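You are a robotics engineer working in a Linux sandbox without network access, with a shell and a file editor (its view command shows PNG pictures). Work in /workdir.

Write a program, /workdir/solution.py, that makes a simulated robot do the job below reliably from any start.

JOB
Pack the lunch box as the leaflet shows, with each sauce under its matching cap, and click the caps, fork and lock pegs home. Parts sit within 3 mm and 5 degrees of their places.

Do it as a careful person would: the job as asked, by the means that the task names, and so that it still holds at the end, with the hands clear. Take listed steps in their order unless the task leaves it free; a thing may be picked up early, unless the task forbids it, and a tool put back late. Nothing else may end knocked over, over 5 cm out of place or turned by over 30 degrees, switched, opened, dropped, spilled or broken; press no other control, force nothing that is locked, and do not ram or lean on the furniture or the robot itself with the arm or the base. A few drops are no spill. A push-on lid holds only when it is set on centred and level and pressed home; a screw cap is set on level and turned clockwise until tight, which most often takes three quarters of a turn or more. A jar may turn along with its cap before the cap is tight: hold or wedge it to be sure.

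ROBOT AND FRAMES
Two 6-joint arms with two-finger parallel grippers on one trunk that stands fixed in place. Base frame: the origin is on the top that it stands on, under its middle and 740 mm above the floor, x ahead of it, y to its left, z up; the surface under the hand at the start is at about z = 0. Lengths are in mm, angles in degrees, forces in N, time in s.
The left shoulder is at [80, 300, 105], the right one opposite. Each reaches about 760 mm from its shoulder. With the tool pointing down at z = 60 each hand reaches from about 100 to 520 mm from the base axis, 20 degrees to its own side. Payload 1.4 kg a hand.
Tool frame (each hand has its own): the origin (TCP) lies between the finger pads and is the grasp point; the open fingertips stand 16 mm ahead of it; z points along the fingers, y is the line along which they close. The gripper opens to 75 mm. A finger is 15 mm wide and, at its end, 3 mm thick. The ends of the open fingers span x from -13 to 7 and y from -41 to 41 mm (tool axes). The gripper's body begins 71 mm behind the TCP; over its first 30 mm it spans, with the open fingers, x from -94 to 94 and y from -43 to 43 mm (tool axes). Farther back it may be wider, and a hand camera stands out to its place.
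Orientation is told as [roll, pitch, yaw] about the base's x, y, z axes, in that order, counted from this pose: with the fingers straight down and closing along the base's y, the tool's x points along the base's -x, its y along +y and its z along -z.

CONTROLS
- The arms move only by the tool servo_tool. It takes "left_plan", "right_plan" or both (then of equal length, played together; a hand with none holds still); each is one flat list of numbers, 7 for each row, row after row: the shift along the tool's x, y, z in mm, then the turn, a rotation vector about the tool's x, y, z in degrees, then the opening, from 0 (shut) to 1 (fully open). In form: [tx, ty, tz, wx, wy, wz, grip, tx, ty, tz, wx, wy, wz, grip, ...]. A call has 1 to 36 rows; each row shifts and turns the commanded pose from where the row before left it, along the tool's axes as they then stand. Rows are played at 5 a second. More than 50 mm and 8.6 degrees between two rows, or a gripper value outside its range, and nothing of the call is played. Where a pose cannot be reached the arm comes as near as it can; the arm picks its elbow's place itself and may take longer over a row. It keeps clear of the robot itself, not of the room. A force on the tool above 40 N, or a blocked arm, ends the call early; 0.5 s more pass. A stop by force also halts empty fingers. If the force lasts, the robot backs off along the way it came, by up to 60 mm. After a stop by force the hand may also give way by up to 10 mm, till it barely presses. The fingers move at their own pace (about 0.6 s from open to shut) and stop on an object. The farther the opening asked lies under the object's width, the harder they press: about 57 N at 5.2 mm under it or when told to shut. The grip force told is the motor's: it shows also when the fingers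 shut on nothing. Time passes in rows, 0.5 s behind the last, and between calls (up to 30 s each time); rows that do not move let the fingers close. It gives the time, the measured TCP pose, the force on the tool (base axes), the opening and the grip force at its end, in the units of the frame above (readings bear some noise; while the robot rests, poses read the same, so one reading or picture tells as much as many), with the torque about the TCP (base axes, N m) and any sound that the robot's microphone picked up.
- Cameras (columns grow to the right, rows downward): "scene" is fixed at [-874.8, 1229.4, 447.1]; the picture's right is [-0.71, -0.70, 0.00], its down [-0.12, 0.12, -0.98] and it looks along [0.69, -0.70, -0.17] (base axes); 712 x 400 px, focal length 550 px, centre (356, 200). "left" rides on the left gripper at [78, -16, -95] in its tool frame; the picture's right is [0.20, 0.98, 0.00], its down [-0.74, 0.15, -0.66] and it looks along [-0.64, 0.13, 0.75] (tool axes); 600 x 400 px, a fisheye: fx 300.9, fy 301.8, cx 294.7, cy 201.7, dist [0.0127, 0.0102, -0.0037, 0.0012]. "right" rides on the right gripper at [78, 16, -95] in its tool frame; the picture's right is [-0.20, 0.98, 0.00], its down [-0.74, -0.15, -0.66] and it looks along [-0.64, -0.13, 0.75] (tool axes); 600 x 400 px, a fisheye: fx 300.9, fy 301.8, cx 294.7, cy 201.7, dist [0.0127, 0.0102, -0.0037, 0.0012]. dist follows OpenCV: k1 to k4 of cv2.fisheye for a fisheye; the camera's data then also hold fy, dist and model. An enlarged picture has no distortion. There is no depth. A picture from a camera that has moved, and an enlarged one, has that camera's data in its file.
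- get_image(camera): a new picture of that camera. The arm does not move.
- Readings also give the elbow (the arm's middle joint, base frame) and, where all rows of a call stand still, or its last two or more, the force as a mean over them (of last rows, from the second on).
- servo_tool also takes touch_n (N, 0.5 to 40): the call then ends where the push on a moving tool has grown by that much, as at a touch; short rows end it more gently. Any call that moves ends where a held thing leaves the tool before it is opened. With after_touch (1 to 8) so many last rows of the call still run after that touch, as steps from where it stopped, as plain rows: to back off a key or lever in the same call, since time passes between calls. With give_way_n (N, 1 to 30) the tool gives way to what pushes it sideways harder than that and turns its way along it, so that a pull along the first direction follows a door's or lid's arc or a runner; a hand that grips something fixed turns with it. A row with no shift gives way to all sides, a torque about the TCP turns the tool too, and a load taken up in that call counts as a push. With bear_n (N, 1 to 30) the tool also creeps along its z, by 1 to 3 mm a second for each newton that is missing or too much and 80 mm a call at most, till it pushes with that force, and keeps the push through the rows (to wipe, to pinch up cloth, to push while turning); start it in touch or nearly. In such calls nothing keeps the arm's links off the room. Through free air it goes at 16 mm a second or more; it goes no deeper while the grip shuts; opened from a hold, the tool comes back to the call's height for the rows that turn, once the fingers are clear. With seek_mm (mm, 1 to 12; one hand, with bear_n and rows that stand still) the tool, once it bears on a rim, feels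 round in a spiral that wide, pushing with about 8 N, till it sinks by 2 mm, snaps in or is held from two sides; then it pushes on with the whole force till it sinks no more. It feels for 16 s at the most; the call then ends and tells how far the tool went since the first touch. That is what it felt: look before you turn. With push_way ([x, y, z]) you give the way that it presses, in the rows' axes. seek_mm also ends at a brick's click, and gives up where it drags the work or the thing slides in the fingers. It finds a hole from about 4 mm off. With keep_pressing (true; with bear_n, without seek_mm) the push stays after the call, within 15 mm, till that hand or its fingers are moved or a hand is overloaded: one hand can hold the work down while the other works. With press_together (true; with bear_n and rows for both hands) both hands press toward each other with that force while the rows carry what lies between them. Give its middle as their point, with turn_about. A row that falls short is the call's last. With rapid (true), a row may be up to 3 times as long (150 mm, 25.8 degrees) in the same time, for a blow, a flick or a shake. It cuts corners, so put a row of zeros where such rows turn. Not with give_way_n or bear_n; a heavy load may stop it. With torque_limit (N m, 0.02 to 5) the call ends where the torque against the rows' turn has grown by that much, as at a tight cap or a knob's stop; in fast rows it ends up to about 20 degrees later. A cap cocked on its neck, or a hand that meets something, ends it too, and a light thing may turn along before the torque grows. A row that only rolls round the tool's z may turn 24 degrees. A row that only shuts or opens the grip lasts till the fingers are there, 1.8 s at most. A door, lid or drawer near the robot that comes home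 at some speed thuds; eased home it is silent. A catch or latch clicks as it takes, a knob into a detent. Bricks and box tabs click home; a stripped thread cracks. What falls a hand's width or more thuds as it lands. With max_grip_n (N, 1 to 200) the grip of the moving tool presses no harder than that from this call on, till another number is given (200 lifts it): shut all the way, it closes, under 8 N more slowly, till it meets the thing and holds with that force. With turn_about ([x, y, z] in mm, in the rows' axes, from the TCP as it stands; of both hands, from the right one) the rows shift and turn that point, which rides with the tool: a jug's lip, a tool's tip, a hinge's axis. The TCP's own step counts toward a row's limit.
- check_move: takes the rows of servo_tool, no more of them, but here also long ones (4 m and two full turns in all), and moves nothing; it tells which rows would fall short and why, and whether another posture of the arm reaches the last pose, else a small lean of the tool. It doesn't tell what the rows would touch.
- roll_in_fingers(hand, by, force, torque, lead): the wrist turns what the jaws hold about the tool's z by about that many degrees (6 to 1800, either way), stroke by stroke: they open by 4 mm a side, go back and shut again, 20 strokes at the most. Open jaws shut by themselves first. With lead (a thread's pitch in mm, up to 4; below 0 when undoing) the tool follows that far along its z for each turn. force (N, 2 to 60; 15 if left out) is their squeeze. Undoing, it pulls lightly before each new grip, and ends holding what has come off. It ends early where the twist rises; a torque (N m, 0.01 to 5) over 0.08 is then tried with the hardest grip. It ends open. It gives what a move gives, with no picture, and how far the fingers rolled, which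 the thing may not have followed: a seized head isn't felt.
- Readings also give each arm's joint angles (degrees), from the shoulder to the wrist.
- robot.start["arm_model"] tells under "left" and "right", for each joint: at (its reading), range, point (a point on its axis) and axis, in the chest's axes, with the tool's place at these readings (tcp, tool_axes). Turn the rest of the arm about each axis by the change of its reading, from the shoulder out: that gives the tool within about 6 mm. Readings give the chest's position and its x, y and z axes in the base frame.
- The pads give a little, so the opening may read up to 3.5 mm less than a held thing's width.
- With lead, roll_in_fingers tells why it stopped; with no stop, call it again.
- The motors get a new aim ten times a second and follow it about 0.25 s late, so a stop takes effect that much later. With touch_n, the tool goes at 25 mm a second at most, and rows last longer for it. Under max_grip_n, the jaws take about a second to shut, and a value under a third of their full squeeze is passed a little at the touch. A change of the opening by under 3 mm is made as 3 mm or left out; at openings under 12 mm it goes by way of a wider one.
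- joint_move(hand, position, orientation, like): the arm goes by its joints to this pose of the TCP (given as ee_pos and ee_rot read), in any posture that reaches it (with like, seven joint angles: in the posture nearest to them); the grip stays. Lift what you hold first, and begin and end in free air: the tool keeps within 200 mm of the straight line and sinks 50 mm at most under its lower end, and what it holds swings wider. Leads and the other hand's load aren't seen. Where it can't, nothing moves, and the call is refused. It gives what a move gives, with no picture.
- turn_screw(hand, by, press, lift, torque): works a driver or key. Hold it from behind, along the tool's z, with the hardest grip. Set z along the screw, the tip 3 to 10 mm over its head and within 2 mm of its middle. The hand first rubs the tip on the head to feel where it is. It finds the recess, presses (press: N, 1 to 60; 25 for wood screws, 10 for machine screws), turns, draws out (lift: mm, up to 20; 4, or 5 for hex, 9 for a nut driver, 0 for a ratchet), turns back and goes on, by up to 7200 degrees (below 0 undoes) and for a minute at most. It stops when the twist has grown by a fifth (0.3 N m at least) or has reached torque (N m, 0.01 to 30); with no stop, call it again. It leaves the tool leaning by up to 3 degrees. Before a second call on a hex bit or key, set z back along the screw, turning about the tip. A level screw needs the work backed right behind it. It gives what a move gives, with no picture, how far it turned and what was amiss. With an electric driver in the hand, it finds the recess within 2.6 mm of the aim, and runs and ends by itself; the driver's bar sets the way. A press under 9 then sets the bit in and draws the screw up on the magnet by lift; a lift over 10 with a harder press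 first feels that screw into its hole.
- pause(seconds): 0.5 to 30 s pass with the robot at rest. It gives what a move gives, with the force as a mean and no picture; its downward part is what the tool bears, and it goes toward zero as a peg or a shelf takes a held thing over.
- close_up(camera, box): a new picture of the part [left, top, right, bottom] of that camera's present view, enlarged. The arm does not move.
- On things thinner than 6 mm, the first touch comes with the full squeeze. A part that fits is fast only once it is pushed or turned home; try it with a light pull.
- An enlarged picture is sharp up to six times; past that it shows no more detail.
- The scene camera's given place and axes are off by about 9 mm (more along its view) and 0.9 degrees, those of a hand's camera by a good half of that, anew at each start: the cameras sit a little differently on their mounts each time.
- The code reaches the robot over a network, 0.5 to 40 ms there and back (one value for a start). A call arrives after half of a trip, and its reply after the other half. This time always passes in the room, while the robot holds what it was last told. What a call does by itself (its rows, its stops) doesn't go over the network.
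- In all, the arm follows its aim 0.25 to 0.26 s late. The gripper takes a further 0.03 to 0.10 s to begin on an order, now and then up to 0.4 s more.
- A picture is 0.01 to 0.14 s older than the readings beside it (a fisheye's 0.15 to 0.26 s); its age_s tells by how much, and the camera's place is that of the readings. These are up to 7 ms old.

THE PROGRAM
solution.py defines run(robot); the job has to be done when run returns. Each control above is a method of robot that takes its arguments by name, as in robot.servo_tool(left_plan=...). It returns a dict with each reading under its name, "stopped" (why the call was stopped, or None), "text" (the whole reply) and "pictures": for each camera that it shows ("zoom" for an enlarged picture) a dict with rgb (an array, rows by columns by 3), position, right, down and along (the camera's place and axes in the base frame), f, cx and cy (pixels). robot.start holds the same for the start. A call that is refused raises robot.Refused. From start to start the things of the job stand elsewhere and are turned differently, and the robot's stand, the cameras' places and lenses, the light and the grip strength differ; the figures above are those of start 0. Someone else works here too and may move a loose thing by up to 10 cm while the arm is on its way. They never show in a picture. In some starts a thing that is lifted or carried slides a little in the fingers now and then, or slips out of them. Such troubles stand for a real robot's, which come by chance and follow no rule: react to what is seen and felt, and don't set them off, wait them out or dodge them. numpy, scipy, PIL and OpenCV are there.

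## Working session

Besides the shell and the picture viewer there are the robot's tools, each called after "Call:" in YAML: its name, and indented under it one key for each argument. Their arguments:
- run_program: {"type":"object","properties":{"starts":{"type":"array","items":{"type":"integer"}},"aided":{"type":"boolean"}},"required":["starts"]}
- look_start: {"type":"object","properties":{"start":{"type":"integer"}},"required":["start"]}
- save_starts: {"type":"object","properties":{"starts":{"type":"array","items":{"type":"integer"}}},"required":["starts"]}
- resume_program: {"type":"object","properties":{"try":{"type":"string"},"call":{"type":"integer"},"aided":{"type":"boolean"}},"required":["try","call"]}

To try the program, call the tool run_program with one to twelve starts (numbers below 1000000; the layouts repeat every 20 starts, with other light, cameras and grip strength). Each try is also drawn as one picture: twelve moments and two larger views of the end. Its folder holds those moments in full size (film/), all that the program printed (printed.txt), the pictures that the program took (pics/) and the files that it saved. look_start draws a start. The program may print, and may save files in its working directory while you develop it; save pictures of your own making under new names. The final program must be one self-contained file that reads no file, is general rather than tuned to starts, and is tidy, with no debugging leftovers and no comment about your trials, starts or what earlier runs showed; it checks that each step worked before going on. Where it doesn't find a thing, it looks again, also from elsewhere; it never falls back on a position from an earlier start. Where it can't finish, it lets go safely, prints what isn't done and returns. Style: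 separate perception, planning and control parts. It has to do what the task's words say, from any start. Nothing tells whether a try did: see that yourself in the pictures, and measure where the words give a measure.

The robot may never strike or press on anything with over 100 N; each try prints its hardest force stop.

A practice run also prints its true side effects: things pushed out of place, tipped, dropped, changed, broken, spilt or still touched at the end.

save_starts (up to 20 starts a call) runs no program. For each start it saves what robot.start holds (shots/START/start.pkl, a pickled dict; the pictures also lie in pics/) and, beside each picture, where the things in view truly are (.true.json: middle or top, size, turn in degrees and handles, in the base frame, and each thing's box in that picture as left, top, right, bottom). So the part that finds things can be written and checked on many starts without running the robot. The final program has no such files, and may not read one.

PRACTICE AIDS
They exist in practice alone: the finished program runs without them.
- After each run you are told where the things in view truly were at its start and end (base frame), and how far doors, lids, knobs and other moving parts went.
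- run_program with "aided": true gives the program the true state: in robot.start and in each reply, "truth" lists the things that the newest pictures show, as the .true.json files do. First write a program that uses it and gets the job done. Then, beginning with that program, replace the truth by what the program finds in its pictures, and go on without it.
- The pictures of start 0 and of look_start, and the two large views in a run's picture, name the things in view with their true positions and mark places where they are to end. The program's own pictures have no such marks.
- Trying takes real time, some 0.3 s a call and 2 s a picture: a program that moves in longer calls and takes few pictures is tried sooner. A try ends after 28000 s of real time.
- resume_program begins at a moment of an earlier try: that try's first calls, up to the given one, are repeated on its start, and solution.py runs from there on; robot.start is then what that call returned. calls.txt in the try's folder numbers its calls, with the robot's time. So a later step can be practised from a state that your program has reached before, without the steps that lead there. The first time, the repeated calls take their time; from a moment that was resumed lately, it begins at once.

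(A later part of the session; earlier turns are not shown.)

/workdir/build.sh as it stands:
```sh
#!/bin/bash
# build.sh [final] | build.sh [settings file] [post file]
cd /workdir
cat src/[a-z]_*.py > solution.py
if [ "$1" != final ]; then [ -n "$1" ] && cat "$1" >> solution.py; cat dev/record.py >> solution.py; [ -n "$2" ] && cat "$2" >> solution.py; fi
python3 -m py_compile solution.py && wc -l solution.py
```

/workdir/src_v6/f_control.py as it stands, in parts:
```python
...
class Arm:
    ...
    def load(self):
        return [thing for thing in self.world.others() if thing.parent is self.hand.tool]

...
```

```bash
cd /workdir && cat src/b_models.py src/f_control.py
```

```text
# ======================================================================================
# Models: the arms
# ======================================================================================

SIDES = {"left": 1, "right": -1}
JOINT_RANGE = np.array([[-148, 173], [-88, 118], [2, 175], [-88, 88], [2, 178], [-118, 118]])
FLANGE = pose((166.3, 0, -44), [[0, 0, 1], [0, 1, 0], [-1, 0, 0]])
DOWN = pose(axes=np.diag([-1.0, 1.0, -1.0]))
FULL_OPENING = 75.0


def shoulder(side):
    return np.array([60.0, 300.0 * side, 105.0])


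def chain(side, angles):
    """The tool's pose at these joint angles or at an array of them, and the frame and axis of each joint."""
    links = [(shoulder(side), (0, 0, -side), 0), ((20, 0, 0), (0, 1, 0), 0), ((0, 0, 264), (0, 1, 0), 90),
             ((245, 0, 60), (0, 1, 0), 0), ((74.05, 0, 0), (0, 0, side), 90), ((0, 0, 0), (-side, 0, 0), 0)]
    frame, joints = np.eye(4), []
    for (place, axis, zero), angle in zip(links, np.moveaxis(angles, -1, 0)):
        frame = frame @ pose(place) @ hinge(axis, angle - zero)
        joints.append((frame, np.array(axis, float)))
    return frame @ FLANGE, joints


def joints_for(side, tools):
    """Joint angles for one tool pose or an array of them; nan beyond the arm's length."""
    x, y, z = (tools[..., :3, i] for i in range(3))
    wrist = tools[..., :3, 3] - 166.3 * z - 44.0 * x - shoulder(side)
    azimuth = np.arctan2(wrist[..., 1], wrist[..., 0])
    left = np.stack([-np.sin(azimuth), np.cos(azimuth), 0 * azimuth], -1)
    pitch = np.arctan2(-z[..., 2], z[..., 0] * left[..., 1] - z[..., 1] * left[..., 0])
    out = np.hypot(wrist[..., 0], wrist[..., 1]) - 20 - 74.05 * np.cos(pitch)
    up = wrist[..., 2] + 74.05 * np.sin(pitch)
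    span = np.hypot(out, up)
    cosine = (264 ** 2 + span ** 2 - 245 ** 2 - 60 ** 2) / (2 * 264 * span)
    upper = np.arctan2(out, up) - np.arccos(np.where(np.abs(cosine) < 1, cosine, np.nan))
    fore = np.arctan2(264 * np.cos(upper) - up, out - 264 * np.sin(upper)) + np.arctan2(60, 245)
    yaw = np.arcsin((z * left).sum(-1))
    roll = np.arctan2(-(x * left).sum(-1), (y * left).sum(-1))
    return np.degrees(np.stack([-side * azimuth, upper, np.pi / 2 + fore - upper, pitch - fore,
                                np.pi / 2 + side * yaw, side * roll], -1))


# Balls round the left hand's camera, body, heel and fingers: the middle of each in the tool's axes, and its radius.
HAND_BALLS = np.array([(78, -16, -113, 23), (74, -19, -80, 15), (-7, 48, -64, 22), (-7, -48, -64, 22),
                       (-73, 63, -64, 14), (-73, -63, -64, 14), (-9, 35, -11, 17), (-9, -35, -11, 17)])


def foot_margin(side, angles):
    """How far the hand stays from its arm's foot, and from the shoulder that turns on it, at these joint angles."""
    balls, gaps = np.c_[HAND_BALLS[:, :3] * (1, side, 1), np.ones(len(HAND_BALLS))].T, []
    for swing, ahead, half, rounding in ((1, 0, (11, 76, 18), 41), (0, 16, (12, 0, 117), 39)):
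        middles = np.swapaxes(chain(side, angles * (swing, 1, 1, 1, 1, 1))[0] @ balls, -1, -2)[..., :3]
        beyond = np.abs(middles - shoulder(side) * (1, 1, 0) - (ahead, 0, 0)) - half
        gaps.append((np.linalg.norm(beyond.clip(0), axis=-1) - rounding - HAND_BALLS[:, 3]).min(-1))
    return np.minimum(*gaps)


def camera_mount(side):
    along, right = np.array([-0.643, 0.133 * side, 0.754]), np.array([0.2026 * side, 0.979, 0])
    along /= np.linalg.norm(along)
    down = np.cross(along, right) / np.linalg.norm(np.cross(along, right))
    return pose((77.9, -16.1 * side, -94.7), np.c_[np.cross(down, along), down, along])


@dataclass(eq=False)
class Shape:
    """The solids whose outlines show in a picture, and those that take up room if they are others."""
    looks: list
    bulk: list = None
    overlap: tuple = ()  # two of the looks that show only where they overlap
    mark: tuple = None  # a colour, and the height at which the middle shows that colour

    def __post_init__(self):
        self.bulk = self.bulk or [solid for solid in self.looks if not solid.flat]
        self.corners = np.concatenate([solid.corners for solid in self.bulk])
        self.radius = np.linalg.norm(self.corners[:, :2], axis=1).max()
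        self.height = self.corners[:, 2].max()


# Cross-sections of a finger in the tool's axes: z, its two edges in x, and its thickness.
FINGER = [(16, -4, 4.4, 2.8), (15, -5.3, 5.4, 3), (5, -14.6, 5.4, 4.7), (-3, -21.6, 5.4, 6.2),
          (-10, -27.8, 5.4, 7.1), (-23, -39.6, 5.4, 12.2), (-43, -87.6, 5.4, 20.6), (-53, -93.6, 5.4, 24.7)]


def finger_sections(opening):
    """The four corners of each cross-section of each finger."""
    sections = []
    for z, back, front, thickness in FINGER:
        inner = max(0, -0.066 * z)
        sections.append([(front, inner, z), (front, thickness, z), (back, inner, z),
                         (back, inner + 0.7 * (thickness - inner), z)])
    one = np.array(sections) + (0, opening / 2, 0)
    return np.array([one, one * (1, -1, 1)])


@lru_cache(maxsize=64)
def hand_shape(opening):
    fingers = [Solid(np.r_[a, b], "dark") for finger in finger_sections(opening) for a, b in zip(finger, finger[1:])]
    return Shape(fingers, fingers + [block(-130, 6.4, -90, 90, -120, -48), block(-80, 6.4, -40, 40, -260, -120)])


@lru_cache(maxsize=None)
def hand_points(opening):
    """Points along the edges of the fingers and of the gripper's underside, and under the camera and the wrist."""
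    half = max(43, opening / 2 + 25)
    body = np.array([(6, -half, -60), (-92, -half, -47), (-92, half, -47), (6, half, -60)])
    edges = [edge for finger in finger_sections(opening) for a, b in zip(finger, finger[1:]) for edge in zip(a, b)]
    edges += zip(body, np.roll(body, 1, 0))
    edges = [np.linspace(a, b, int(np.linalg.norm(b - a) / 3) + 1, endpoint=False) for a, b in edges]
    camera = [(x, y, z) for x, z in ((68, -101), (86, -87), (100, -104)) for y in np.linspace(-33, 33, 5)]
    wrist = [(x, y, -166) for x in (-85, 5) for y in (-35, 0, 35)]
    return np.concatenate(edges + [camera, wrist])


# ======================================================================================
# Models: the things. Each has its origin in the middle of its foot and its length along x.
# ======================================================================================

BOTH = (1, -1)
# How things may come to lie after a fall: turns about their x, then about their y.
ROLLS = [(0, pitch) for pitch in range(0, 181, 30)]
TOPPLES = [(roll, 0) for roll in (0, 30, 60, 84)] + [(60, 20), (60, -20), (84, 20), (84, -20)]
STAYS_FLAT = [(0, 0), (0, 22), (0, -22), (25, 0), (-25, 0)]


@dataclass(eq=False)
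class Kind:
    """A sort of thing; turned by its period it is the same again, and a round one has none."""
    name: str
    shape: Shape
    period: float
    lies: list = None
    toppled: Shape = None  # how it looks from the side or from below
    in_hand: Shape = None  # how it looks in the fingers, if they squeeze or shade it
    holder: Shape = None  # what it stands in or lies on at first
    vagueness: float = 1.0  # how loosely its outline follows the model
    rest: float = 0.0  # how far its holder raises it
    hollow: bool = False  # whether only a rim tells its underside from its top

    def shape_at(self, frame):
        return self.toppled if self.toppled and tilt_of(frame) > 40 else self.shape


def walls(x, y, thickness, z0, z1, colour):
    return ([block(s * x, s * (x - thickness), -y + 3, y - 3, z0, z1, colour) for s in BOTH]
            + [block(-x + 3, x - 3, s * y, s * (y - thickness), z0, z1, colour) for s in BOTH])


def tray_kind():
    rings = [level(rounded(-145 + cut, 145 - cut, -130 + cut, 130 - cut, 12 - cut), z)
             for cut, z in ((1.7, 0), (0, 11), (1, 12.3))]
    bulk = walls(144, 129, 3, 1, 13, "grey") + [block(-142, 142, -127, 127, 1, 4, "grey", 10)]
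    return Kind("tray", Shape([Solid(np.concatenate(rings), "grey")], bulk), 180, vagueness=8)


def box_kind():
    rings = [level(rounded(-95 + cut, 95 - cut, -75 + cut, 75 - cut, 9.9 - cut), z)
             for cut, z in ((4.7, 0), (0, 4.7), (0, 65.3), (0.7, 66))]
    ears = [block(-14.9, 14.9, s * 73, s * 98.9, 56.3, 66, "teal") for s in BOTH]
    holes = [disc(4.5, 66, "hole", 0, s * 88) for s in BOTH]
    ribs = [block(s * 86, s * 92, -1, 11, 4, 54, "teal") for s in BOTH] + [block(47, 59, -72, -66, 4, 54, "teal")]
    pocket = [block(s * 28, s * 81, y, y + 7, 4, 12, "blue") for s in BOTH for y in (12, 65)]  # it mirrors the pack
    shell = walls(95, 75, 3, 4.7, 66, "teal") + [block(-91, 91, -71, 71, 0.7, 4, "teal", 6)]
    looks = [Solid(np.concatenate(rings), "teal")] + ears + holes
    return Kind("lunch box", Shape(looks, shell + ears + ribs + pocket, mark=("teal", 30)), 180)


def ice_pack_kind():
    lobe = block(29.7, 77.7, -23.5, 23.5, 0, 16, None, 6.4, 1.5).corners
    neck = [(x, s * (y - cut), z) for x, y in ((19.9, 14.5), (29.7, 23.5)) for s in BOTH
            for cut, z in ((1.5, 0), (0, 1.5), (0, 14.5), (1.5, 16))]
    lobes = [Solid(np.r_[lobe[lobe[:, 0] > 60], neck] * (s, 1, 1), "blue") for s in BOTH]
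    stroke = block(3.5, 11.5, -0.05, 0.05, 15.95, 16, "stroke", flat=True)
    stars = [stroke.moved(flat_pose(53.2 * s, 0, 0, yaw)) for s in BOTH for yaw in range(0, 360, 60)]
    shape = Shape(lobes + [block(-23, 23, -14.5, 14.5, 0, 16, "blue", 0, 1.5)] + stars, mark=("blue", 12))
    return Kind("ice pack", shape, 180, STAYS_FLAT)


def wrap_kind():
    def shape(width):
        ring = [(width / 2 * np.cos(angle), 16 * np.sin(angle)) for angle in np.arange(20) * np.pi / 10]
        pieces = [("red", [(-6, 1), (6, 1)])] + [("white", [(6 * s, 1), (36 * s, 1)]) for s in BOTH]
        pieces += [("green", [(36 * s, 0.97), (60 * s, 0.97), (67.7 * s, 0.78)]) for s in BOTH]
        return Shape([Solid([(x, size * y, 16 + size * z) for x, size in profile for y, z in ring], colour)
                      for colour, profile in pieces], mark=("red", 28))
    return Kind("wrap", shape(37), 180, STAYS_FLAT[:2] + [(0, 45)], in_hand=shape(31), vagueness=4)


def divider_kind(name, length):
    plate, handle = (-length / 2, length / 2, -2.05, 2.05), (-14.7, 14.7, -5.8, 5.8)
    body = [block(*plate, 0, 50.7, "cream"), block(*handle, 36, 50.5, "cream")]
    tops = [block(*plate, 50.7, 50.75, "glare"), block(*handle, 50.5, 50.55, "glare")]
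    face = [block(-14.7, 14.7, s * 5.8, s * 5.85, 36, 50.5, "rim", flat=True) for s in BOTH]
    close_by = Shape([body[0], block(-15, 15, -5.9, 5.9, 36, 50.6, "cream", 3, 1.5)])
    holder = Shape([block(s * (length / 2 - 26), s * (length / 2 - 4), -9, 9, 0, 12) for s in BOTH])
    return Kind(name, Shape(body + tops, mark=("cream", 45)), 180, TOPPLES,
                Shape(body + face, mark=("cream", 25)), close_by, holder)


def pot_kind(colour, sauce, through_wall):
    body = lathe([(16.3, 0), (18.1, 1.8), (17.9, 44)], "clear")
    if colour == "white":  # the wall does not change this colour
        shape = Shape([disc(17.1, 38.5, colour), disc(17.6, 44, "rim"), body], mark=(colour, 38.5))
    else:
        shape = Shape([disc(17.1, 38.5, colour), disc(17.4, 44, colour), body], overlap=(0, 1), mark=(colour, 38.5))
    sauce_body = lathe([(17.6, 2), (17.6, 38.5)], through_wall)
    ends = [disc(17.9, 44, "rim"), disc(17.5, 1.5, "rim")]
    toppled = Shape([sauce_body] + ends, [sauce_body, body], mark=(through_wall, 22))
    return Kind(f"{sauce} pot", shape, 0, ROLLS[:5], toppled)


def cap_kind(colour):
    profile = [(20.45, 0), (20.45, 11), (19.5, 12)]
    looks = lathe(profile[colour == "white":], colour)  # in the shade, a white side is as grey as the tray
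    whole = Shape([lathe(profile, colour)], mark=(colour, 6))
    shape = Shape([looks], [lathe(profile)], mark=(colour, 10))
    return Kind(f"{colour} cap", shape, 0, ROLLS[:4], toppled=whole, in_hand=whole, hollow=True)


def shaker_kind():
    body, top = [(10.45, 0), (10.45, 33.8)], [(10.45, 33.8), (10.45, 45.7), (7.8, 49)]
    looks = [lathe([(10.5, 12), (10.5, 34)], "pink"), lathe(top, "metal"), disc(8, 49, "metal")]
    bulk = [lathe(body, "pink"), lathe(top)]
    toppled = Shape(bulk[:1] + looks[1:], bulk, mark=("pink", 20))
    return Kind("shaker", Shape(looks, bulk, mark=("pink", 20)), 0, ROLLS[:5], toppled,
                holder=Shape([lathe([(15, 0), (15, 12)])]), vagueness=2)


def lid_kind():
    ears = [block(-14.8, 14.8, s * 73, s * 98.9, 9.2, 10.8, "white") for s in BOTH]
    fittings = [block(-31.7, 31.7, -3.3, 11.1, 10.8, 31, "teal", 3, 2.5),
                block(-18, 18, -51.6, -32.5, 10.8, 19.2, "teal")]
    looks = [block(-95, 95, -75, 75, 9.2, 10.8, "white", 10, 0.6)] + ears + fittings
    holes = [disc(5, 10.8, "hole", 0, s * 88) for s in BOTH]
    shape = Shape(looks + holes, looks + [block(-91, 91, -71, 71, 0, 9.2, None, 7)], mark=("teal", 25))
    return Kind("lid", shape, 360, STAYS_FLAT)


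def closed_box_kind():
    lid = [[solid.moved(LID_SEAT) for solid in solids] for solids in (LID.shape.looks, LID.shape.bulk)]
    body = [solid for solid in BOX.shape.looks if not solid.flat]
    return Kind("closed box", Shape(body + lid[0], body + lid[1], mark=("teal", 85)), 360)


def fork_kind():
    def plate(*corners):
        return Solid([(x, y, z) for x, y in corners for z in (3, 3.7)], "green")
    head = plate(*[(x, s * y) for x, y in ((21, 6.1), (32.2, 11.9), (44, 11.9)) for s in BOTH])
    tines = [plate((43, s * 11.9), (43, s * 5.9), (64, s * 10.2), (64, s * 8)) for s in BOTH]
    middle = plate((43, 3), (43, -3), (64, 1), (64, -1))
    shape = Shape([block(-63.8, 21.5, -5.7, 5.7, 0, 10.8, "green", 1.3, 1.3), head, middle] + tines, mark=("green", 8))
    return Kind("fork", shape, 360, STAYS_FLAT, holder=Shape([block(-55, 25, -12, 12, -7, 0)]), rest=7)


def peg_kind():
    head = lathe([(7.85, 13.3), (8.85, 14.3), (8.85, 27.1), (6.4, 30)], "orange")
    whole = [head, lathe([(4.3, 0), (4.3, 13.3)], "orange")]
    return Kind("lock peg", Shape([head], whole, mark=("orange", 23)), 0, ROLLS, Shape(whole, mark=("orange", 21)),
                holder=Shape([lathe([(8, 0), (8, 13)])]))


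POT_RINGS = [(-68, -36), (-22, -36), (24, -36)]
LID_SEAT = flat_pose(0, 0, 60)
TRAY, BOX, LID, ICE_PACK, WRAP = tray_kind(), box_kind(), lid_kind(), ice_pack_kind(), wrap_kind()
CLOSED_BOX, SHAKER, FORK, PEG = closed_box_kind(), shaker_kind(), fork_kind(), peg_kind()
LONG_DIVIDER, SHORT_DIVIDER = divider_kind("long divider", 182), divider_kind("short divider", 73)
DIVIDERS = (LONG_DIVIDER, SHORT_DIVIDER)
POTS = {"red": pot_kind("red", "ketchup", "mauve"), "yellow": pot_kind("yellow", "mustard", "tan"),
        "white": pot_kind("white", "mayo", "milky")}
CAPS = {colour: cap_kind(colour) for colour in POTS}


# ======================================================================================
# Control
# ======================================================================================

FRICTION = np.array([0.21, 0.5, 0.42, 0.22, 0.19, 0.17])  # how far each joint trails its aim, degrees
STIFFNESS = np.array([1.4, 1.4, 1.4, 0.175, 0.175, 0.175])  # N m for each degree beyond that
MOST_ROWS = 36


class Arm:
    """Moves one soft arm to true poses, aiming ahead of its joints' friction and sag."""

    def __init__(self, robot, world, name):
        self.robot, self.world, self.name, self.hand = robot, world, name, world.hands[name]
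        self.aim, self.sag = self.hand.joints.angles.copy(), np.zeros(6)
        self.opening, self.squeeze, self.reply, self.clicks = FULL_OPENING, 200.0, robot.start, 0
        self.view_yaws = []

    @property
    def pose(self):
        return self.hand.tool.pose

    @property
    def load(self):
        return [thing for thing in self.world.others() if thing.parent is self.hand.tool]

    def send(self, aims, rest):
        """Plays one row for each set of joint aims, then rows at rest."""
        if len(aims):
            aims = [*np.linspace(self.aim, aims[0], int(np.abs(aims[0] - self.aim).sum() / 7) + 2)[1:], *aims[1:]]
        frames = [chain(self.hand.side, angles)[0] for angles in [self.aim, *aims]]
        rows = [six_of(inverse(a) @ b) for a, b in zip(frames, frames[1:])] + [np.zeros(6)] * rest
        rows = np.c_[np.array(rows), np.full(len(rows), self.opening / FULL_OPENING)]
        for first in range(0, len(rows), MOST_ROWS):
            plan = {f"{self.name}_plan": rows[first:first + MOST_ROWS].ravel().tolist()}
            try:
                self.reply = self.robot.servo_tool(**plan, max_grip_n=float(self.squeeze))
            except self.robot.Refused as refusal:
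                self.aim = self.hand.joints.angles + self.sag
                raise Trouble(f"a move was refused: {refusal}") from None
            for hand in self.world.hands.values():
                hand.read(self.reply)
            self.clicks += any(sound in str(self.reply.get("heard")) for sound in ("click", "snap"))
            if self.reply["stopped"]:
                self.aim = self.hand.joints.angles.copy()
                raise Trouble(self.reply["stopped"])
            if "out of reach" in self.reply["text"]:
                self.aim = self.hand.joints.angles + self.sag
                raise Trouble(f"the {self.name} arm fell short")
        self.aim = aims[-1] if len(aims) else self.aim

    def follow(self, tools, pace, rest=2, free=True):
        """Takes the tool along these poses at pace mm a row. In free air it learns the arm's sag."""
        now = self.hand.joints.angles
        path = np.r_[now[None], self.hand.angles_for(np.asarray(tools))]
        if np.isnan(path).any():
            raise Trouble(f"the {self.name} arm cannot reach")
        path = path.clip(JOINT_RANGE[:, 0] + 1, JOINT_RANGE[:, 1] - 1)
        places = np.array([chain(self.hand.side, angles)[0][:3, 3] for angles in path])
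        turns = np.abs(np.diff(path, axis=0))
        lengths = np.maximum(np.linalg.norm(np.diff(places, axis=0), axis=1) / pace, turns.sum(1) / min(pace / 2, 6))
        lengths = np.r_[0, np.cumsum(lengths + 1e-6)]
        count = int(1.1 * lengths[-1]) + 1 + 2 * (lengths[-1] > 2)
        speeds = np.minimum(np.minimum(np.arange(count) + 1, count - np.arange(count)), 2.5)
        at = np.cumsum(speeds) / speeds.sum() * lengths[-1]
        path = np.array([np.interp(at, lengths, joint) for joint in path.T]).T
        path = np.where(np.abs(path - now).max(0) < 0.07, now, path)
        drag, aims = np.clip((self.aim - now - self.sag) / FRICTION, -1, 1), []
        for before, angles in zip(np.r_[now[None], path], path):
            drag = np.clip(drag + (angles - before) / 0.1, -1, 1)
            aims.append(angles + self.sag + FRICTION * drag)
        self.send(aims, rest)
        short = np.linalg.norm(places[-1] - chain(self.hand.side, self.hand.joints.angles)[0][:3, 3])
        if free and short > 6 and np.linalg.norm(self.reply[f"{self.name}_force"]) > 12:
            raise Trouble(f"the {self.name} hand met something")
        if free:
            self.sag = np.clip(self.sag + 0.7 * np.clip(path[-1] - self.hand.joints.angles, -1.5, 1.5), -5, 5)

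    def glide(self, goal, pace=15.0, rest=2, free=True):
        self.follow(straight(self.pose, goal, 8), pace, rest, free)

    def check_reach(self, goal):
        angles = self.hand.angles_for(goal)
        if not ((angles > JOINT_RANGE[:, 0] - 1) & (angles < JOINT_RANGE[:, 1] + 1)).all():
            raise Trouble(f"the {self.name} arm cannot reach")

    def sink(self, goal, free_above=np.inf):
        """Lowers the tool in short moves to goal, or until something stops it. Above free_above it is in free air."""
        self.check_reach(goal)
        height = self.pose[2, 3] - goal[2, 3]
        for rise in np.linspace(height, 0, int(abs(height) / 9) + 2)[1:]:
            self.glide(lifted(goal, rise), 5, 1, free=rise > free_above)
            if self.pose[2, 3] - goal[2, 3] - rise > 4:
                break

    def settle(self, goal, within=0.6, tries=5, point=PAD):
        """Corrects the tool's pose until a point that it carries is within so many mm of where goal has it."""
        self.check_reach(goal)
        for _ in range(tries):
            miss = six_of(inverse(goal @ point) @ self.pose @ point)
            if np.linalg.norm(miss[:3] * (1, 1, 0.5)) < within and np.abs(miss[3:]).max() < 0.7 * within:
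                break
            self.glide(goal, 6.0, 1)

    def holds(self):
        return self.reply[f"{self.name}_finger_force"] > 1.2 and self.hand.opening > 2

    def grip(self, opening, squeeze=None, rest=2):
        self.opening, self.squeeze = min(opening, FULL_OPENING), squeeze or self.squeeze
        self.send([], rest)

    def press(self, force, point=PAD, rows=6):
        """Leans on what the tool touches with this force (base axes), through a point that it carries."""
        now = self.hand.joints.angles
        tool, joints = chain(self.hand.side, now)
        at = (tool @ point)[:3, 3]
        torques = np.array([frame[:3, :3] @ axis @ np.cross(at - frame[:3, 3], force) for frame, axis in joints]) / 1000
        aim = now + self.sag + torques / STIFFNESS + FRICTION * np.clip(torques / STIFFNESS / FRICTION, -1, 1)
        rows = max(rows, int(np.abs(aim - self.aim).sum() / 4) + 1)
        self.send(np.linspace(self.aim, aim, rows + 1)[1:], 3)

    def outline(self):
        """Points of the hand and of what it holds, in the tool's axes."""
        held = [carry(thing.local, thing.shape.corners) for thing in self.load]
        return np.concatenate([hand_points(FULL_OPENING)] + held)

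    def safe_height(self):
        return max(headroom(self.world.obstacles()), 80) + (0 if self.load else 6)

    def travel(self, goal):
        """Goes to goal over the top of everything. Empty fingers open."""
        if not self.load:
            self.opening = FULL_OPENING
        self.follow(plan_travel(self.hand, goal, self.safe_height(), self.outline()), 30.0, 3)

    def park(self):
        self.travel(flat_pose(240, 310 * self.hand.side, 155) @ DOWN)

    def back_off(self):
        """Lifts the hand straight up, over everything if it can. Empty fingers then open."""
        rise = max(self.safe_height() - extent(self.outline(), self.pose)[0], 23)
        while rise > 23 and reach_margin(self.hand, lifted(self.pose, rise)) < 1:
            rise -= 5
        self.glide(lifted(self.pose, rise - 8), 10, 0, free=False)
        if not self.load:
            self.opening = FULL_OPENING
        self.glide(lifted(self.pose, 8), 10, 3)

    def recover(self, trouble):
        print(f"Trying again: {trouble}")
        with suppress(Trouble):
            self.send([], 2)
        for thing in [] if self.holds() else self.load:
            thing.lose()
        with suppress(Trouble):
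            if not self.load and self.holds():
                self.grip(self.hand.opening + 8)
            self.back_off()

    def picture(self):
        return View(self.robot.get_image(camera=self.name)["pictures"][self.name], self.hand.gains)

    def view_of(self, target, distance=230.0, unlike=1):
        """A picture of target, from another side than so many of the last ones."""
        tool, yaw = plan_view(self.hand, np.asarray(target, float), distance, self.view_yaws[:unlike])
        self.view_yaws.insert(0, yaw)
        try:
            self.travel(tool)
        except Trouble as trouble:
            self.recover(trouble)
        return self.picture()
```

```bash
cd /workdir && cat dev/inb.py; python3 dev/inb.py 048_start27 fork 535 605 2>&1 | cut -c1-170 | head -90; python3 - <<'E'
import pickle
L,N=pickle.load(open('/workdir/runs/048_start27/log.pkl','rb'))
for i,(n,k,r) in enumerate(L):
    if r.get('heard'): print(i,r['heard'])
print([t for t in L[-3][2].get('truth',[]) if 'fork' in t['name']])
E
```

```text
"""inb.py RUN name a b: true and estimated pose in the box's frame"""
from v import *
R=Run(sys.argv[1]);P={i:k for i,a,k in R.N if a[0]=='send'}
for i in range(int(sys.argv[3]),int(sys.argv[4])+1):
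    n,kw,r=R.L[i];tr=r.get('truth') or []
    b=[t for t in tr if t['name']=='lunch box'];t=[t for t in tr if sys.argv[2] in t['name']]
    if not(b and t): print(i,n);continue
    b,t=b[0],t[0];B=inverse(flat_pose(*b['centre'][:2],0,b['yaw']))
    h=[k[:-5] for k in kw if k.endswith('_plan')]
    s=''
    if i in P and h: s=f"tip {(B@P[i]['pose']@(0,0,16,1))[:3].round(1)} F {(B[:3,:3]@r[h[0]+'_force']).round(1)} w {r[h[0]+'_width']}"
    print(i,n[:5],carry(B,t['centre']).round(1),'yaw',wrap(t['yaw']-b['yaw'],180),'tilt',t.get('tilt'),'box',b['centre'][:2],b['yaw'],s)
535 servo [  5. 248.  17.] yaw -73.0 tilt 0 box [198.0, 36.0] 180.0 tip [ 11.6 237.3  20.4] F [0.8 0.6 0.4] w 23.8
536 servo [  5. 248.  17.] yaw -73.0 tilt 0 box [198.0, 36.0] 180.0 tip [ 11.8 237.2  15.4] F [0.5 0.1 0.7] w 23.8
537 servo [  6. 248.  17.] yaw -73.0 tilt 0 box [198.0, 36.0] 180.0 tip [ 12.8 237.1  13.8] F [ 0.2 -0.4 -0.4] w 11.2
538 servo [  5. 247.  42.] yaw -73.0 tilt 1 box [198.0, 36.0] 180.0 tip [ 11.5 236.2  39.7] F [ 0.1  1.  -0.3] w 11.2
539 servo [-18. 177. 111.] yaw 36.0 tilt 0 box [198.0, 36.0] 180.0 
540 servo [-10. -17. 112.] yaw -14.0 tilt 0 box [198.0, 36.0] 180.0 
541 servo [  5. -43. 112.] yaw 0.0 tilt 0 box [198.0, 36.0] 180.0 tip [  3.7 -46.8 108.8] F [ 0.9  1.2 -0.9] w 11.2
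542 get_i [  5. -43. 112.] yaw 0.0 tilt 0 box [198.0, 36.0] 180.0 
543 servo [  5. -41. 103.] yaw 0.0 tilt 2 box [198.0, 36.0] 180.0 tip [  4.1 -44.4 100.5] F [-0.9 -1.7  1.3] w 11.2
544 servo [  6. -43. 110.] yaw 0.0 tilt 1 box [198.0, 36.0] 180.0 tip [  4.9 -47.2 107.3] F [-0.1 -0.4 -0.2] w 11.2
545 servo [  6. -40. 108.] yaw 0.0 tilt 2 box [198.0, 36.0] 180.0 tip [  5.3 -44.  104.4] F [ 0.  -0.4  0.6] w 11.2
546 servo [  6. -41. 105.] yaw 0.0 tilt 2 box [198.0, 36.0] 180.0 tip [  5.1 -44.7 102. ] F [ 0.5  0.3 -0.2] w 11.2
547 servo [  7. -42. 105.] yaw 0.0 tilt 2 box [198.0, 36.0] 180.0 tip [  5.6 -45.6 102.1] F [-1.  -1.6 -0.5] w 11.2
548 servo [  7. -40.  97.] yaw 0.0 tilt 2 box [198.0, 36.0] 180.0 tip [  5.7 -44.3  94. ] F [-0.8 -1.4  0.1] w 11.2
549 servo [  7. -41.  91.] yaw 0.0 tilt 2 box [198.0, 36.0] 180.0 tip [  5.2 -44.7  88.1] F [-0.4 -1.9  0.5] w 11.2
550 servo [  7. -41.  91.] yaw 0.0 tilt 2 box [198.0, 36.0] 180.0 tip [  5.2 -44.6  88.1] F [-0.3 -0.4  0.6] w 11.2
551 get_i [  7. -41.  91.] yaw 0.0 tilt 2 box [198.0, 36.0] 180.0 
552 servo [  5. -42.  95.] yaw -1.0 tilt 3 box [198.0, 36.0] 180.0 tip [  3.3 -45.9  91.7] F [ 0.2 -1.6 -0.1] w 11.2
553 servo [  6. -40.  94.] yaw -1.0 tilt 3 box [198.0, 36.0] 180.0 tip [  4.2 -44.4  91.4] F [ 0.3  0.8 -0.4] w 11.2
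554 servo [  5. -41.  95.] yaw -1.0 tilt 3 box [198.0, 36.0] 180.0 tip [  3.6 -44.5  91.4] F [ 0.1  1.5 -0.9] w 11.2
555 servo [  6. -42.  94.] yaw 0.0 tilt 3 box [198.0, 36.0] 180.0 tip [  4.4 -45.4  90.3] F [-0.   0.7 -0.6] w 11.2
556 servo [  6. -42.  94.] yaw 0.0 tilt 3 box [198.0, 36.0] 180.0 tip [  4.4 -45.4  90.4] F [ 0.8  2.1 -1.2] w 11.2
557 get_i [  6. -42.  94.] yaw 0.0 tilt 3 box [198.0, 36.0] 180.0 
558 servo [  6. -42.  92.] yaw 0.0 tilt 3 box [198.0, 36.0] 180.0 tip [  4.4 -45.5  89.5] F [-0.2 -1.  -0.4] w 11.2
559 servo [  5. -41.  92.] yaw 0.0 tilt 3 box [198.0, 36.0] 180.0 tip [  3.9 -44.5  89.5] F [ 0.  -1.9  0.3] w 11.2
560 servo [  5. -41.  92.] yaw 0.0 tilt 3 box [198.0, 36.0] 180.0 tip [  3.9 -44.4  89.4] F [-0.2 -0.9  0. ] w 11.2
561 get_i [  5. -41.  92.] yaw 0.0 tilt 3 box [198.0, 36.0] 180.0 
562 servo [  5. -41.  92.] yaw 0.0 tilt 3 box [198.0, 36.0] 180.0 tip [  4.1 -44.5  88.9] F [-0.5 -1.4  1.1] w 11.2
563 servo [  5. -40.  90.] yaw 0.0 tilt 3 box [198.0, 36.0] 180.0 tip [  3.9 -44.   86.8] F [-0.8 -0.6  0.2] w 11.2
564 servo [  5. -40.  91.] yaw 0.0 tilt 3 box [198.0, 36.0] 180.0 tip [  3.7 -44.3  87.8] F [ 0.8  1.5 -1.6] w 11.2
565 servo [  5. -41.  83.] yaw -1.0 tilt 3 box [198.0, 36.0] 180.0 tip [  3.2 -45.4  80.1] F [ 0.1  0.3 -0.4] w 11.2
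566 servo [  5. -41.  83.] yaw -1.0 tilt 3 box [198.0, 36.0] 180.0 tip [  3.2 -45.4  80.1] F [-0.3 -0.7  0.3] w 11.2
567 servo [  4. -42.  81.] yaw 0.0 tilt 0 box [198.0, 36.0] 180.0 tip [  3.2 -44.9  79.8] F [-0.2  0.5  0.2] w 18.3
568 servo [  4. -42.  81.] yaw 0.0 tilt 0 box [198.0, 36.0] 180.0 tip [  2.7 -46.4 102.8] F [ 0.4  0.6 -0.9] w 18.3
569 servo [  4. -42.  81.] yaw 0.0 tilt 0 box [198.0, 36.0] 180.0 tip [  2.5 -48.2 113.5] F [-0.1  1.1 -0.7] w 75.0
570 get_i [  4. -42.  81.] yaw 0.0 tilt 0 box [198.0, 36.0] 180.0 
571 servo [  4. -42.  81.] yaw 0.0 tilt 0 box [198.0, 36.0] 180.0 tip [  4.7 -46.7 128. ] F [-0.3 -0.8  0.2] w 75.0
572 get_i [  4. -42.  81.] yaw 0.0 tilt 0 box [198.0, 36.0] 180.0 
573 servo [  4. -42.  81.] yaw 0.0 tilt 0 box [198.0, 36.0] 180.0 tip [  3.5 -48.2 109. ] F [ 0.2 -0.1 -0.7] w 25.1
574 get_i [  4. -42.  81.] yaw 0.0 tilt 0 box [198.0, 36.0] 180.0 
575 servo [  4. -42.  81.] yaw 0.0 tilt 0 box [198.0, 36.0] 180.0 tip [  2.1 -47.4 106.7] F [ 1.4  0.7 -2. ] w 0.0
576 servo [  4. -42.  81.] yaw 0.0 tilt 0 box [198.0, 36.0] 180.0 tip [  3.3 -47.8 106.6] F [0.8 0.  1.1] w 0.0
577 servo [  4. -42.  81.] yaw 0.0 tilt 0 box [198.0, 36.0] 180.0 tip [  4.6 -46.5  88.2] F [-0.8 -0.3  0.4] w 0.0
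578 servo [  4. -42.  81.] yaw 0.0 tilt 0 box [198.0, 36.0] 180.0 tip [  4.2 -47.3  86.5] F [-0.2 -0.4  1.1] w 0.0
579 servo [  4. -42.  81.] yaw 0.0 tilt 0 box [198.0, 36.0] 180.0 tip [  4.4 -46.5  85.2] F [-1.2 -0.2  7.6] w 0.0
580 servo [  4. -42.  80.] yaw 0.0 tilt 0 box [198.0, 36.0] 180.0 tip [  4.2 -46.1  84. ] F [-0.1 -0.1 14.3] w 0.0
581 servo [  4. -42.  80.] yaw 0.0 tilt 0 box [198.0, 36.0] 180.0 tip [  4.7 -45.1  82.8] F [ 0.2 -1.1 21.7] w 0.0
582 servo [  4. -42.  80.] yaw 0.0 tilt 0 box [198.0, 36.0] 180.0 tip [  5.1 -43.   80.9] F [ 0.  -1.3 25.2] w 0.0
583 servo [  4. -42.  80.] yaw 0.0 tilt 0 box [198.0, 36.0] 180.0 tip [  5.3 -42.   76.4] F [-0.2  0.6 27.9] w 0.0
584 servo [  5. -41.  81.] yaw 0.0 tilt 0 box [198.0, 36.0] 180.0 tip [  5.4 -43.1 106.3] F [ 0.4  1.6 -0.6] w 0.0
585 servo [  5. -41.  81.] yaw 0.0 tilt 0 box [198.0, 36.0] 180.0 tip [  4.8 -43.9 115.2] F [ 0.5  1.  -0.1] w 75.0
586 get_i [  5. -41.  81.] yaw 0.0 tilt 0 box [198.0, 36.0] 180.0 
587 servo [  5. -41.  81.] yaw 0.0 tilt 0 box [198.0, 36.0] 180.0 tip [ 27.7 -35.8 140.5] F [-1.2 -1.3  0.5] w 75.0
588 get_i [  5. -41.  81.] yaw 0.0 tilt 0 box [198.0, 36.0] 180.0 
589 servo [  5. -41.  81.] yaw 0.0 tilt 0 box [198.0, 36.0] 180.0 tip [  3.6 -46.  135.1] F [ 1.   0.9 -0.8] w 75.0
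590 get_i [  5. -41.  81.] yaw 0.0 tilt 0 box [198.0, 36.0] 180.0 
591 servo [  5. -41.  81.] yaw 0.0 tilt 0 box [198.0, 36.0] 180.0 tip [  2.3 -45.1 108.8] F [-1.  -0.7 -1.2] w 25.1
592 get_i [  5. -41.  81.] yaw 0.0 tilt 0 box [198.0, 36.0] 180.0 
593 servo [  5. -41.  81.] yaw 0.0 tilt 0 box [198.0, 36.0] 180.0 tip [  1.7 -45.9 107.2] F [-0.2 -2.1  0.2] w 0.0
594 servo [  5. -41.  81.] yaw 0.0 tilt 0 box [198.0, 36.0] 180.0 tip [  1.1 -45.5  90.7] F [ 0.1 -0.9 -0.4] w 0.0
595 servo [  5. -41.  81.] yaw 0.0 tilt 0 box [198.0, 36.0] 180.0 tip [  2.1 -45.3  87.3] F [-0.2 -1.3  0.3] w 0.0
596 servo [  5. -41.  81.] yaw 0.0 tilt 0 box [198.0, 36.0] 180.0 tip [  2.5 -45.   85.4] F [-0.8  0.3  7. ] w 0.0
597 servo [  5. -41.  80.] yaw 0.0 tilt 0 box [198.0, 36.0] 180.0 tip [  3.  -44.3  84.6] F [-0.4 -0.7 14.4] w 0.0
598 servo [  5. -41.  80.] yaw 0.0 tilt 0 box [198.0, 36.0] 180.0 tip [  3.4 -43.3  83.4] F [-0.4 -0.5 19.8] w 0.0
599 servo [  5. -41.  80.] yaw 0.0 tilt 0 box [198.0, 36.0] 180.0 tip [  4.5 -41.5  81.2] F [-0.2 -0.8 24.8] w 0.0
600 servo [  5. -41.  80.] yaw 0.0 tilt 0 box [198.0, 36.0] 180.0 tip [  5.  -40.8  76.9] F [-0.4 -1.5 28.8] w 0.0
601 servo [  5. -41.  81.] yaw 0.0 tilt 0 box [198.0, 36.0] 180.0 tip [  4.  -41.9 104.5] F [ 1.3  1.4 -1.2] w 0.0
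602 servo [  5. -41.  81.] yaw 0.0 tilt 0 box [198.0, 36.0] 180.0 tip [  3.7 -43.4 113. ] F [-0.9 -1.2  0.3] w 75.0
603 get_i [  5. -41.  81.] yaw 0.0 tilt 0 box [198.0, 36.0] 180.0 
604 servo [  5. -41.  81.] yaw 0.0 tilt 0 box [198.0, 36.0] 180.0 
605 servo [  5. -41.  81.] yaw 0.0 tilt 0 box [198.0, 36.0] 180.0 tip [-40.1 343.3 139.9] F [-1.1 -0.2  1. ] w 75.0
359 snap
400 snap
446 snap
631 snap
662 snap
[{'name': 'lunch fork', 'centre': [193.0, 77.0, 81.0], 'size': [128.0, 24.0, 11.0], 'yaw': 180.0, 'tilt': 0, 'foot_top_z': [75.0, 86.0]}]
```

```bash
cd /workdir && cat dev/record.py; cat dev/res.sh; cat dev/v.py
```

```text
# ---- development recorder ----
import pickle, traceback, time
LOG = []; WALL = {}; T0 = time.time()
class Recorder:
    def __init__(self, robot):
        self._r = robot; self.start = robot.start; self.Refused = robot.Refused; self.n = 0
        self._log('start', {}, robot.start)
    def _log(self, name, kw, r):
        s = dict(r); s['pictures'] = {c: {k: v for k, v in p.items() if k != 'rgb'} for c, p in (r.get('pictures') or {}).items()}
        LOG.append((name, kw, s))
    def __getattr__(self, name):
        def call(**kw):
            t0 = time.time(); r = getattr(self._r, name)(**kw); WALL[name] = WALL.get(name, 0) + time.time() - t0; self._log(name, kw, r); return r
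        return call
NOTES = []
def note(*a, **k): NOTES.append((len(LOG) - 1, a, k))
_sight = World.sight
def sight(self, hand, view, thing):
    m = _sight(self, hand, view, thing); cam = inverse(hand.camera.pose)
    note('sight', thing.kind.name, hand=hand.name, frame=cam @ thing.pose, change=m.change, prior=m.prior, spread=m.spread, support=m.support, length=m.length, surprise=m.surprise,
         found=thing.found, held=thing.held, gains=hand.gains, camera=hand.camera.pose,
         hands=[(h.opening, cam @ h.tool.pose) for h in self.hands.values()], others=[(t.kind.name, cam @ t.pose) for t in self.others(thing)])
    return m
World.sight = sight
_shot = World.shot
def shot(self, hand, view, thing):
    cam = inverse(hand.camera.pose)
    note('shot', thing.kind.name, hand=hand.name, camera=hand.camera.pose, gains=hand.gains,
         hands=[(h.opening, cam @ h.tool.pose) for h in self.hands.values()], others=[(t.kind.name, cam @ t.pose) for t in self.others(thing)])
    return _shot(self, hand, view, thing)
World.shot = shot
_send = Arm.send
def send(self, aims, rest):
    ok = _send(self, aims, rest)
    note('send', self.name, aim=self.aim.copy(), q=self.hand.joints.angles.copy(), sag=self.sag.copy(), pose=self.pose, ok=ok); return ok
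Arm.send = send
VERBOSE = globals().get('VERBOSE', 1)
SEEN = {}
_see = World.see
def see(self, hand, view, thing, *a):
    SEEN[thing.name] = m = _see(self, hand, view, thing, *a); return m
World.see = see
TRACE = []
def say(text, level=1):
    TRACE.append(text)
    if VERBOSE >= level: print(text, end='')
def after(cls, name, text, level=1):
    f = getattr(cls, name)
    def g(self, *a, **k):
        r = f(self, *a, **k)
        say(text(self, r, *a, **k), level)
        return r
    setattr(cls, name, g)
def _n(v, d=1): return '[' + ' '.join(f'{x:.{d}f}' for x in np.ravel(v)) + ']'
def _s(t): m = SEEN.get(t.name); return f'{m.support:.2f}/{m.length:.0f}' if m else '-'
def _at(): return f'@{len(LOG) - 1}'
def _extra(arm): return arm.reply.get('heard') or ''
def _truth(name, place):
    key = {'lock peg': 'peg'}.get(name, name.replace(' cap', ' pot cap'))
    for _, _, r in LOG[::-1][:3]:
        ts = [t for t in r.get('truth') or [] if key in t['name'] and ('cap' in key) == ('cap' in t['name'])]
        if ts:
            t = min(ts, key=lambda t: np.linalg.norm(t['centre'] - place)); return f" true {_n(t['centre'], 0)} {t.get('tilt')}"
    return ''
def _lean(tool): return f"yaw {yaw_of(tool @ DOWN):.0f} lean {np.degrees(np.arcsin(-tool[2, 0])):.0f} roll {np.degrees(np.arcsin(tool[2, 1])):.0f}"
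after(Handler, 'take', lambda s, r, step: f"{step.part.name}{_at()} {s.arm.name} {_s(step.part)} {_lean(s.arm.pose)} w {s.arm.hand.opening} F {s.arm.reply[s.arm.name + '_finger_force']}"
      + (f" -> {_n(step.spot[:3, 3], 0)} tilt {tilt_of(step.spot):.0f} {_lean(step.spot @ step.grasp.holds[0])}" if step.spot is not None else '') + '\n')
after(Handler, 'watch', lambda s, r, step, **k: f"  see{_at()} {_s(step.part)} {_s(s.box)} {_s(step.host)} chg {_n(SEEN[step.part.name].change)} off {_n(step.offset())}\n", 2)
after(Handler, 'lower', lambda s, r, step, rise: f"  down{_at()} {_n(step.offset())} F {s.arm.reply[s.arm.name + '_force']} {_extra(s.arm)}\n" if rise < step.guide else '')
after(Arm, 'press', lambda s, r, force, *a: f"  press{_at()} {-force[2]:.0f} z {s.pose[2, 3]:.1f} F {s.reply[s.name + '_force']} {_extra(s)}\n")
after(Handler, 'inspect', lambda s, r, step: f"  set{_at()} {step.part.name} {r} {_s(step.part)} {_n(step.error())} {'CLICK' * step.clicked}\n")
after(Handler, 'drag', lambda s, r, *a: f"drag {s.arm.name} -> {_n(s.box.pose[:2, 3])} {yaw_of(s.box.pose):.0f}\n")
def _located(s, fit, thing, shots, *a):
    note('fit', thing.kind.name, frame=fit and fit.frame)
    return f"  locate{_at()} {len(shots)} " + (f"m {fit.merit:.0f} n {len(fit.sightings)} {_n(carry(fit.frame, (0, 0, thing.kind.shape.height / 2)), 0)} {tilt_of(fit.frame):.0f}\n" if fit else 'none\n')
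after(World, 'locate', _located)
after(Scout, 'find', lambda s, r, thing: f"found {thing.name}{_at()} {_n(thing.middle, 0)} {tilt_of(thing.pose):.0f}{_truth(thing.name, thing.middle)}\n", 0)
after(Packer, 'prepare', lambda s, r: f"missing {[t.name for t in s.world.things if not t.found]} box {_n(s.box.pose[:2, 3])} {yaw_of(s.box.pose):.0f}{_at()}\n", 0)
_recover = Arm.recover
def recover(self, trouble):
    TRACE.append(f'TROUBLE{_at()} {trouble}\n'); print(_at(), end=' '); return _recover(self, trouble)
Arm.recover = recover
RESUME = globals().get('RESUME')
_KINDS = {k.name: k for k in [TRAY, BOX, CLOSED_BOX, ICE_PACK, WRAP, LONG_DIVIDER, SHORT_DIVIDER, *POTS.values(), *CAPS.values(), SHAKER, LID, FORK, PEG]}
class _Save(pickle.Pickler):
    def persistent_id(self, o):
        if isinstance(o, type) and globals().get(o.__name__) is o and o.__module__ == Packer.__module__: return ('class', o.__name__)
        if isinstance(o, Kind): return ('kind', o.name)
        if isinstance(o, Shape): return ('holder', [k.name for k in _KINDS.values() if k.holder is o][0])
        if isinstance(o, Recorder): return ('robot', '')
        if isinstance(o, dict) and 'pictures' in o: return ('reply', '')
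def _load(path, robot):
    class Load(pickle.Unpickler):
        def persistent_load(self, p):
            return {'class': lambda n: globals()[n], 'kind': lambda n: _KINDS[n], 'holder': lambda n: _KINDS[n].holder, 'robot': lambda n: robot, 'reply': lambda n: robot.start}[p[0]](p[1])
    return Load(open(path, 'rb')).load()
_advance = Packer.advance
def advance(self, step):
    say(f'[{self.steps.index(step)}{_at()}] ')
    _Save(open(f'ck{len(LOG) - 1 + globals().get("BASE", 0)}.pkl', 'wb')).dump(self)
    return _advance(self, step)
Packer.advance = advance
def _resume(robot):
    packer = _load(RESUME, robot)
    colours = [c for s in packer.steps for c in POTS if s.kind is POTS[c]]
    for old, new in zip(packer.steps, leaflet_steps(colours)):
        old.__dict__.update({k: v for k, v in new.__dict__.items() if k not in ('part', 'host', 'goal', 'grasp', 'spot', 'clicked', 'misses')})
    for t in packer.world.hands.values(): t.__dict__.setdefault('failures', [])
    try: packer.work()
    except Stuck as e: print('STUCK', e); packer.finish()
_run = run
def run(robot):
    try: (_resume if RESUME else _run)(Recorder(robot))
    except Exception: print(traceback.format_exc()[-500:])
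    finally: TRACE.append(f'wall {time.time() - T0:.0f} cpu {time.process_time():.0f} { {k: round(v) for k, v in WALL.items()} }\n'); pickle.dump((LOG, NOTES), open('log.pkl', 'wb')); open('trace.txt', 'w').write(''.join(TRACE))
np.set_printoptions(suppress=True, linewidth=200)
#!/bin/bash
# res.sh RUN CALL "settings" [post]
cd /workdir; d=$(ls -d runs/$1*); ls $d/ck$2.pkl || exit
printf "VERBOSE=0\nRESUME='/workdir/$d/ck$2.pkl';BASE=$2\n$3\n" > dev/r.py; ./build.sh dev/r.py $4; date
"""v.py run [list | idx... | name substring]: overlays of logged sightings"""
import os,sys
sys.path.insert(0,'/workdir/dev')
from lib import *
KINDS={k.name:k for k in [TRAY,BOX,CLOSED_BOX,ICE_PACK,WRAP,LONG_DIVIDER,SHORT_DIVIDER,*POTS.values(),*CAPS.values(),SHAKER,LID,FORK,PEG]}
class Run:
    def __init__(s,name):
        s.dir=glob.glob(f'/workdir/runs/{name}*')[0] if '_' not in name else f'/workdir/runs/{name}'
        s.L,s.N=pickle.load(open(s.dir+'/log.pkl','rb'))
        fs=[f for f in sorted(glob.glob(s.dir+'/pics/*.png'),key=lambda f:int(os.path.basename(f).split('_')[0])) if not os.path.basename(f).startswith('000')]
        ids=[i for i,(n,k,r) in enumerate(s.L) if n in('get_image','close_up')]
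        s.files=dict(zip(ids,fs[len(fs)-len(ids):]));s.ok=len(ids)==len(fs)
        s.S={}
        for i,a,k in s.N:
            if a[0]=='sight': s.S.setdefault(i,[]).append((a[1],k))
    def view(s,i,gains=None):
        p=dict(list(s.L[i][2]['pictures'].values())[0]);p['rgb']=np.array(Image.open(s.files[i]).convert('RGB'))
        if gains is None: gains=s.S[i][0][1]['gains'] if i in s.S else (1,1,1)
        return View(p,gains)
    def others(s,k): return [(hand_shape(round(max(o,0)*5)/5),T) for o,T in k['hands']]+[(KINDS[n].shape,T) for n,T in k['others']]
    def draw(s,i,scale=1,only=None):
        v=s.view(i);sets=[];best={}
        for n,k in s.S.get(i,[]):
            if only and only not in n: continue
            if n not in best or k['support']>=best[n]['support'] or k['found']: best[n]=k
        for n,k in best.items():
            c=Contour(v,KINDS[n].shape,k['frame']@pose_of(k['change']),s.others(k))
            if not len(c.points): continue
            o,wt=c.borders(v,3);ok=((abs(o)<2.5*np.hypot(.3,.12*c.scale)[:,None])&(wt>.15)).any(1)
            sets+=[(c.pixels[~ok],(255,0,255)),(c.pixels[ok],(255,255,0))]
        im=overlay(v,sets,scale);cv2.putText(im,str(i),(5,22),0,.7,(255,0,255),2);return im
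if __name__=='__main__':
    R=Run(sys.argv[1]);a=sys.argv[2:]
    if not a:
        print(R.ok)
        for i in R.files: print(i,os.path.basename(R.files[i]),' '.join(f"{n}:{k['support']:.2f}" for n,k in R.S.get(i,[]))[:170])
    else:
        sc=1;cols=3
        for x in list(a):
            if x.startswith('s='): sc=float(x[2:]);a.remove(x)
            if x.startswith('c='): cols=int(x[2:]);a.remove(x)
        sheet([R.draw(int(i),sc) for i in a],min(cols,len(a)))
```

```bash
cd /workdir && grep -h -A14 "fork@" runs/04[0-8]_*/trace.txt | grep -E "fork@|set@.*fork" | cut -c1-120 | awk '{printf "%s | ", $0} /CLICK/{print ""}' | sed 's/  */ /g' | cut -c1-230; OMP_NUM_THREADS=1 python3 dev/v.py 048_start27 542 551 561 570 c=2 s=1.5
```

```text
[12@543] fork@552 right 0.86/304 yaw 86 lean -35 roll 0 w 11.3 F 26.0 -> [306 -338 4] tilt 0 yaw -105 lean -35 roll 0 | found fork@570 [308 -337 9] 1 true [308 -337 10] 0 | fork@580 right 0.79/247 yaw -105 lean -0 roll -1 w 11.1 F
[12@592] fork@601 right 0.98/254 yaw -82 lean -35 roll -0 w 11.2 F 27.3 -> [280 -416 4] tilt 0 yaw 75 lean -35 roll 0 | found fork@621 [281 -419 10] 0 true [278 -415 10] 0 | fork@631 right 0.98/270 yaw 75 lean -1 roll -1 w 11.2 F 
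[12@558] fork@568 right 0.99/275 yaw 88 lean -0 roll 0 w 11.2 F 26.8 | set@588 fork True 0.88/234 [0.4 1.4 1.2] | set@602 fork True 0.83/292 [0.4 0.1 0.4] CLICK | 
[12@543] fork@554 right 0.99/313 yaw 85 lean -0 roll -0 w 11.1 F 26.4 | set@573 fork True 0.98/297 [0.5 2.0 1.3] | set@586 fork True 0.91/263 [0.5 0.4 0.2] CLICK | 
[12@635] fork@646 right 0.95/269 yaw -76 lean 0 roll 0 w 11.2 F 26.1 | set@666 fork True 0.96/309 [1.0 -0.5 0.3] | set@679 fork True 0.94/249 [0.4 -0.5 1.0] CLICK | 
[12@629] fork@642 right 0.96/270 yaw -78 lean -0 roll -0 w 11.2 F 26.4 | set@662 fork True 0.90/291 [0.5 -0.2 0.7] | set@676 fork True 0.94/254 [1.0 -1.8 0.6] CLICK | 
[12@535] fork@545 right 0.90/300 yaw 96 lean -0 roll 0 w 11.2 F 25.7 | set@582 fork True 0.92/317 [0.5 0.6 0.2] | set@596 fork True 0.89/272 [0.9 0.5 0.7] CLICK | 
[12@577] fork@588 right 0.94/325 yaw 89 lean -6 roll 0 w 11.3 F 26.5 | set@626 fork True 0.97/340 [0.6 2.4 1.5] | set@639 fork True 0.74/266 [0.4 -0.3 0.4] CLICK | 
[12@547] fork@556 right 0.82/184 yaw -81 lean -35 roll -0 w 11.4 F 26.3 -> [280 -416 4] tilt 0 yaw 90 lean -35 roll 0 | found fork@573 [281 -416 10] 2 true [272 -415 10] 0 | fork@581 right 0.84/270 yaw -90 lean -1 roll -4 w 11.4 F
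[12@528] fork@537 right 0.98/272 yaw -73 lean 0 roll -0 w 11.2 F 25.9 | set@570 fork True 0.95/271 [2.7 -1.2 0.6] | set@588 fork True 0.85/282 [2.2 1.0 1.1] | [12@531] fork@539 right 0.93/310 yaw 86 lean -0 roll 0 w 11.3 F 26.0 | 
[12@551] fork@560 right 0.97/302 yaw 84 lean -0 roll 0 w 11.1 F 26.5 | set@580 fork True 0.93/270 [0.6 2.1 1.5] | set@593 fork True 0.85/279 [0.7 0.6 1.1] CLICK | 
[12@553] fork@562 right 0.98/277 yaw -75 lean -0 roll -1 w 11.3 F 26.3 | set@591 fork True 0.96/268 [1.5 -1.1 0.3] | set@604 fork True 0.92/241 [0.8 -1.1 1.9] CLICK | 
[12@531] fork@540 right 0.95/268 yaw 88 lean 12 roll 0 w 10.9 F 25.8 | set@568 fork True 0.97/258 [0.3 1.4 0.9] | set@583 fork True 0.96/231 [1.0 0.7 2.1] CLICK | 
```

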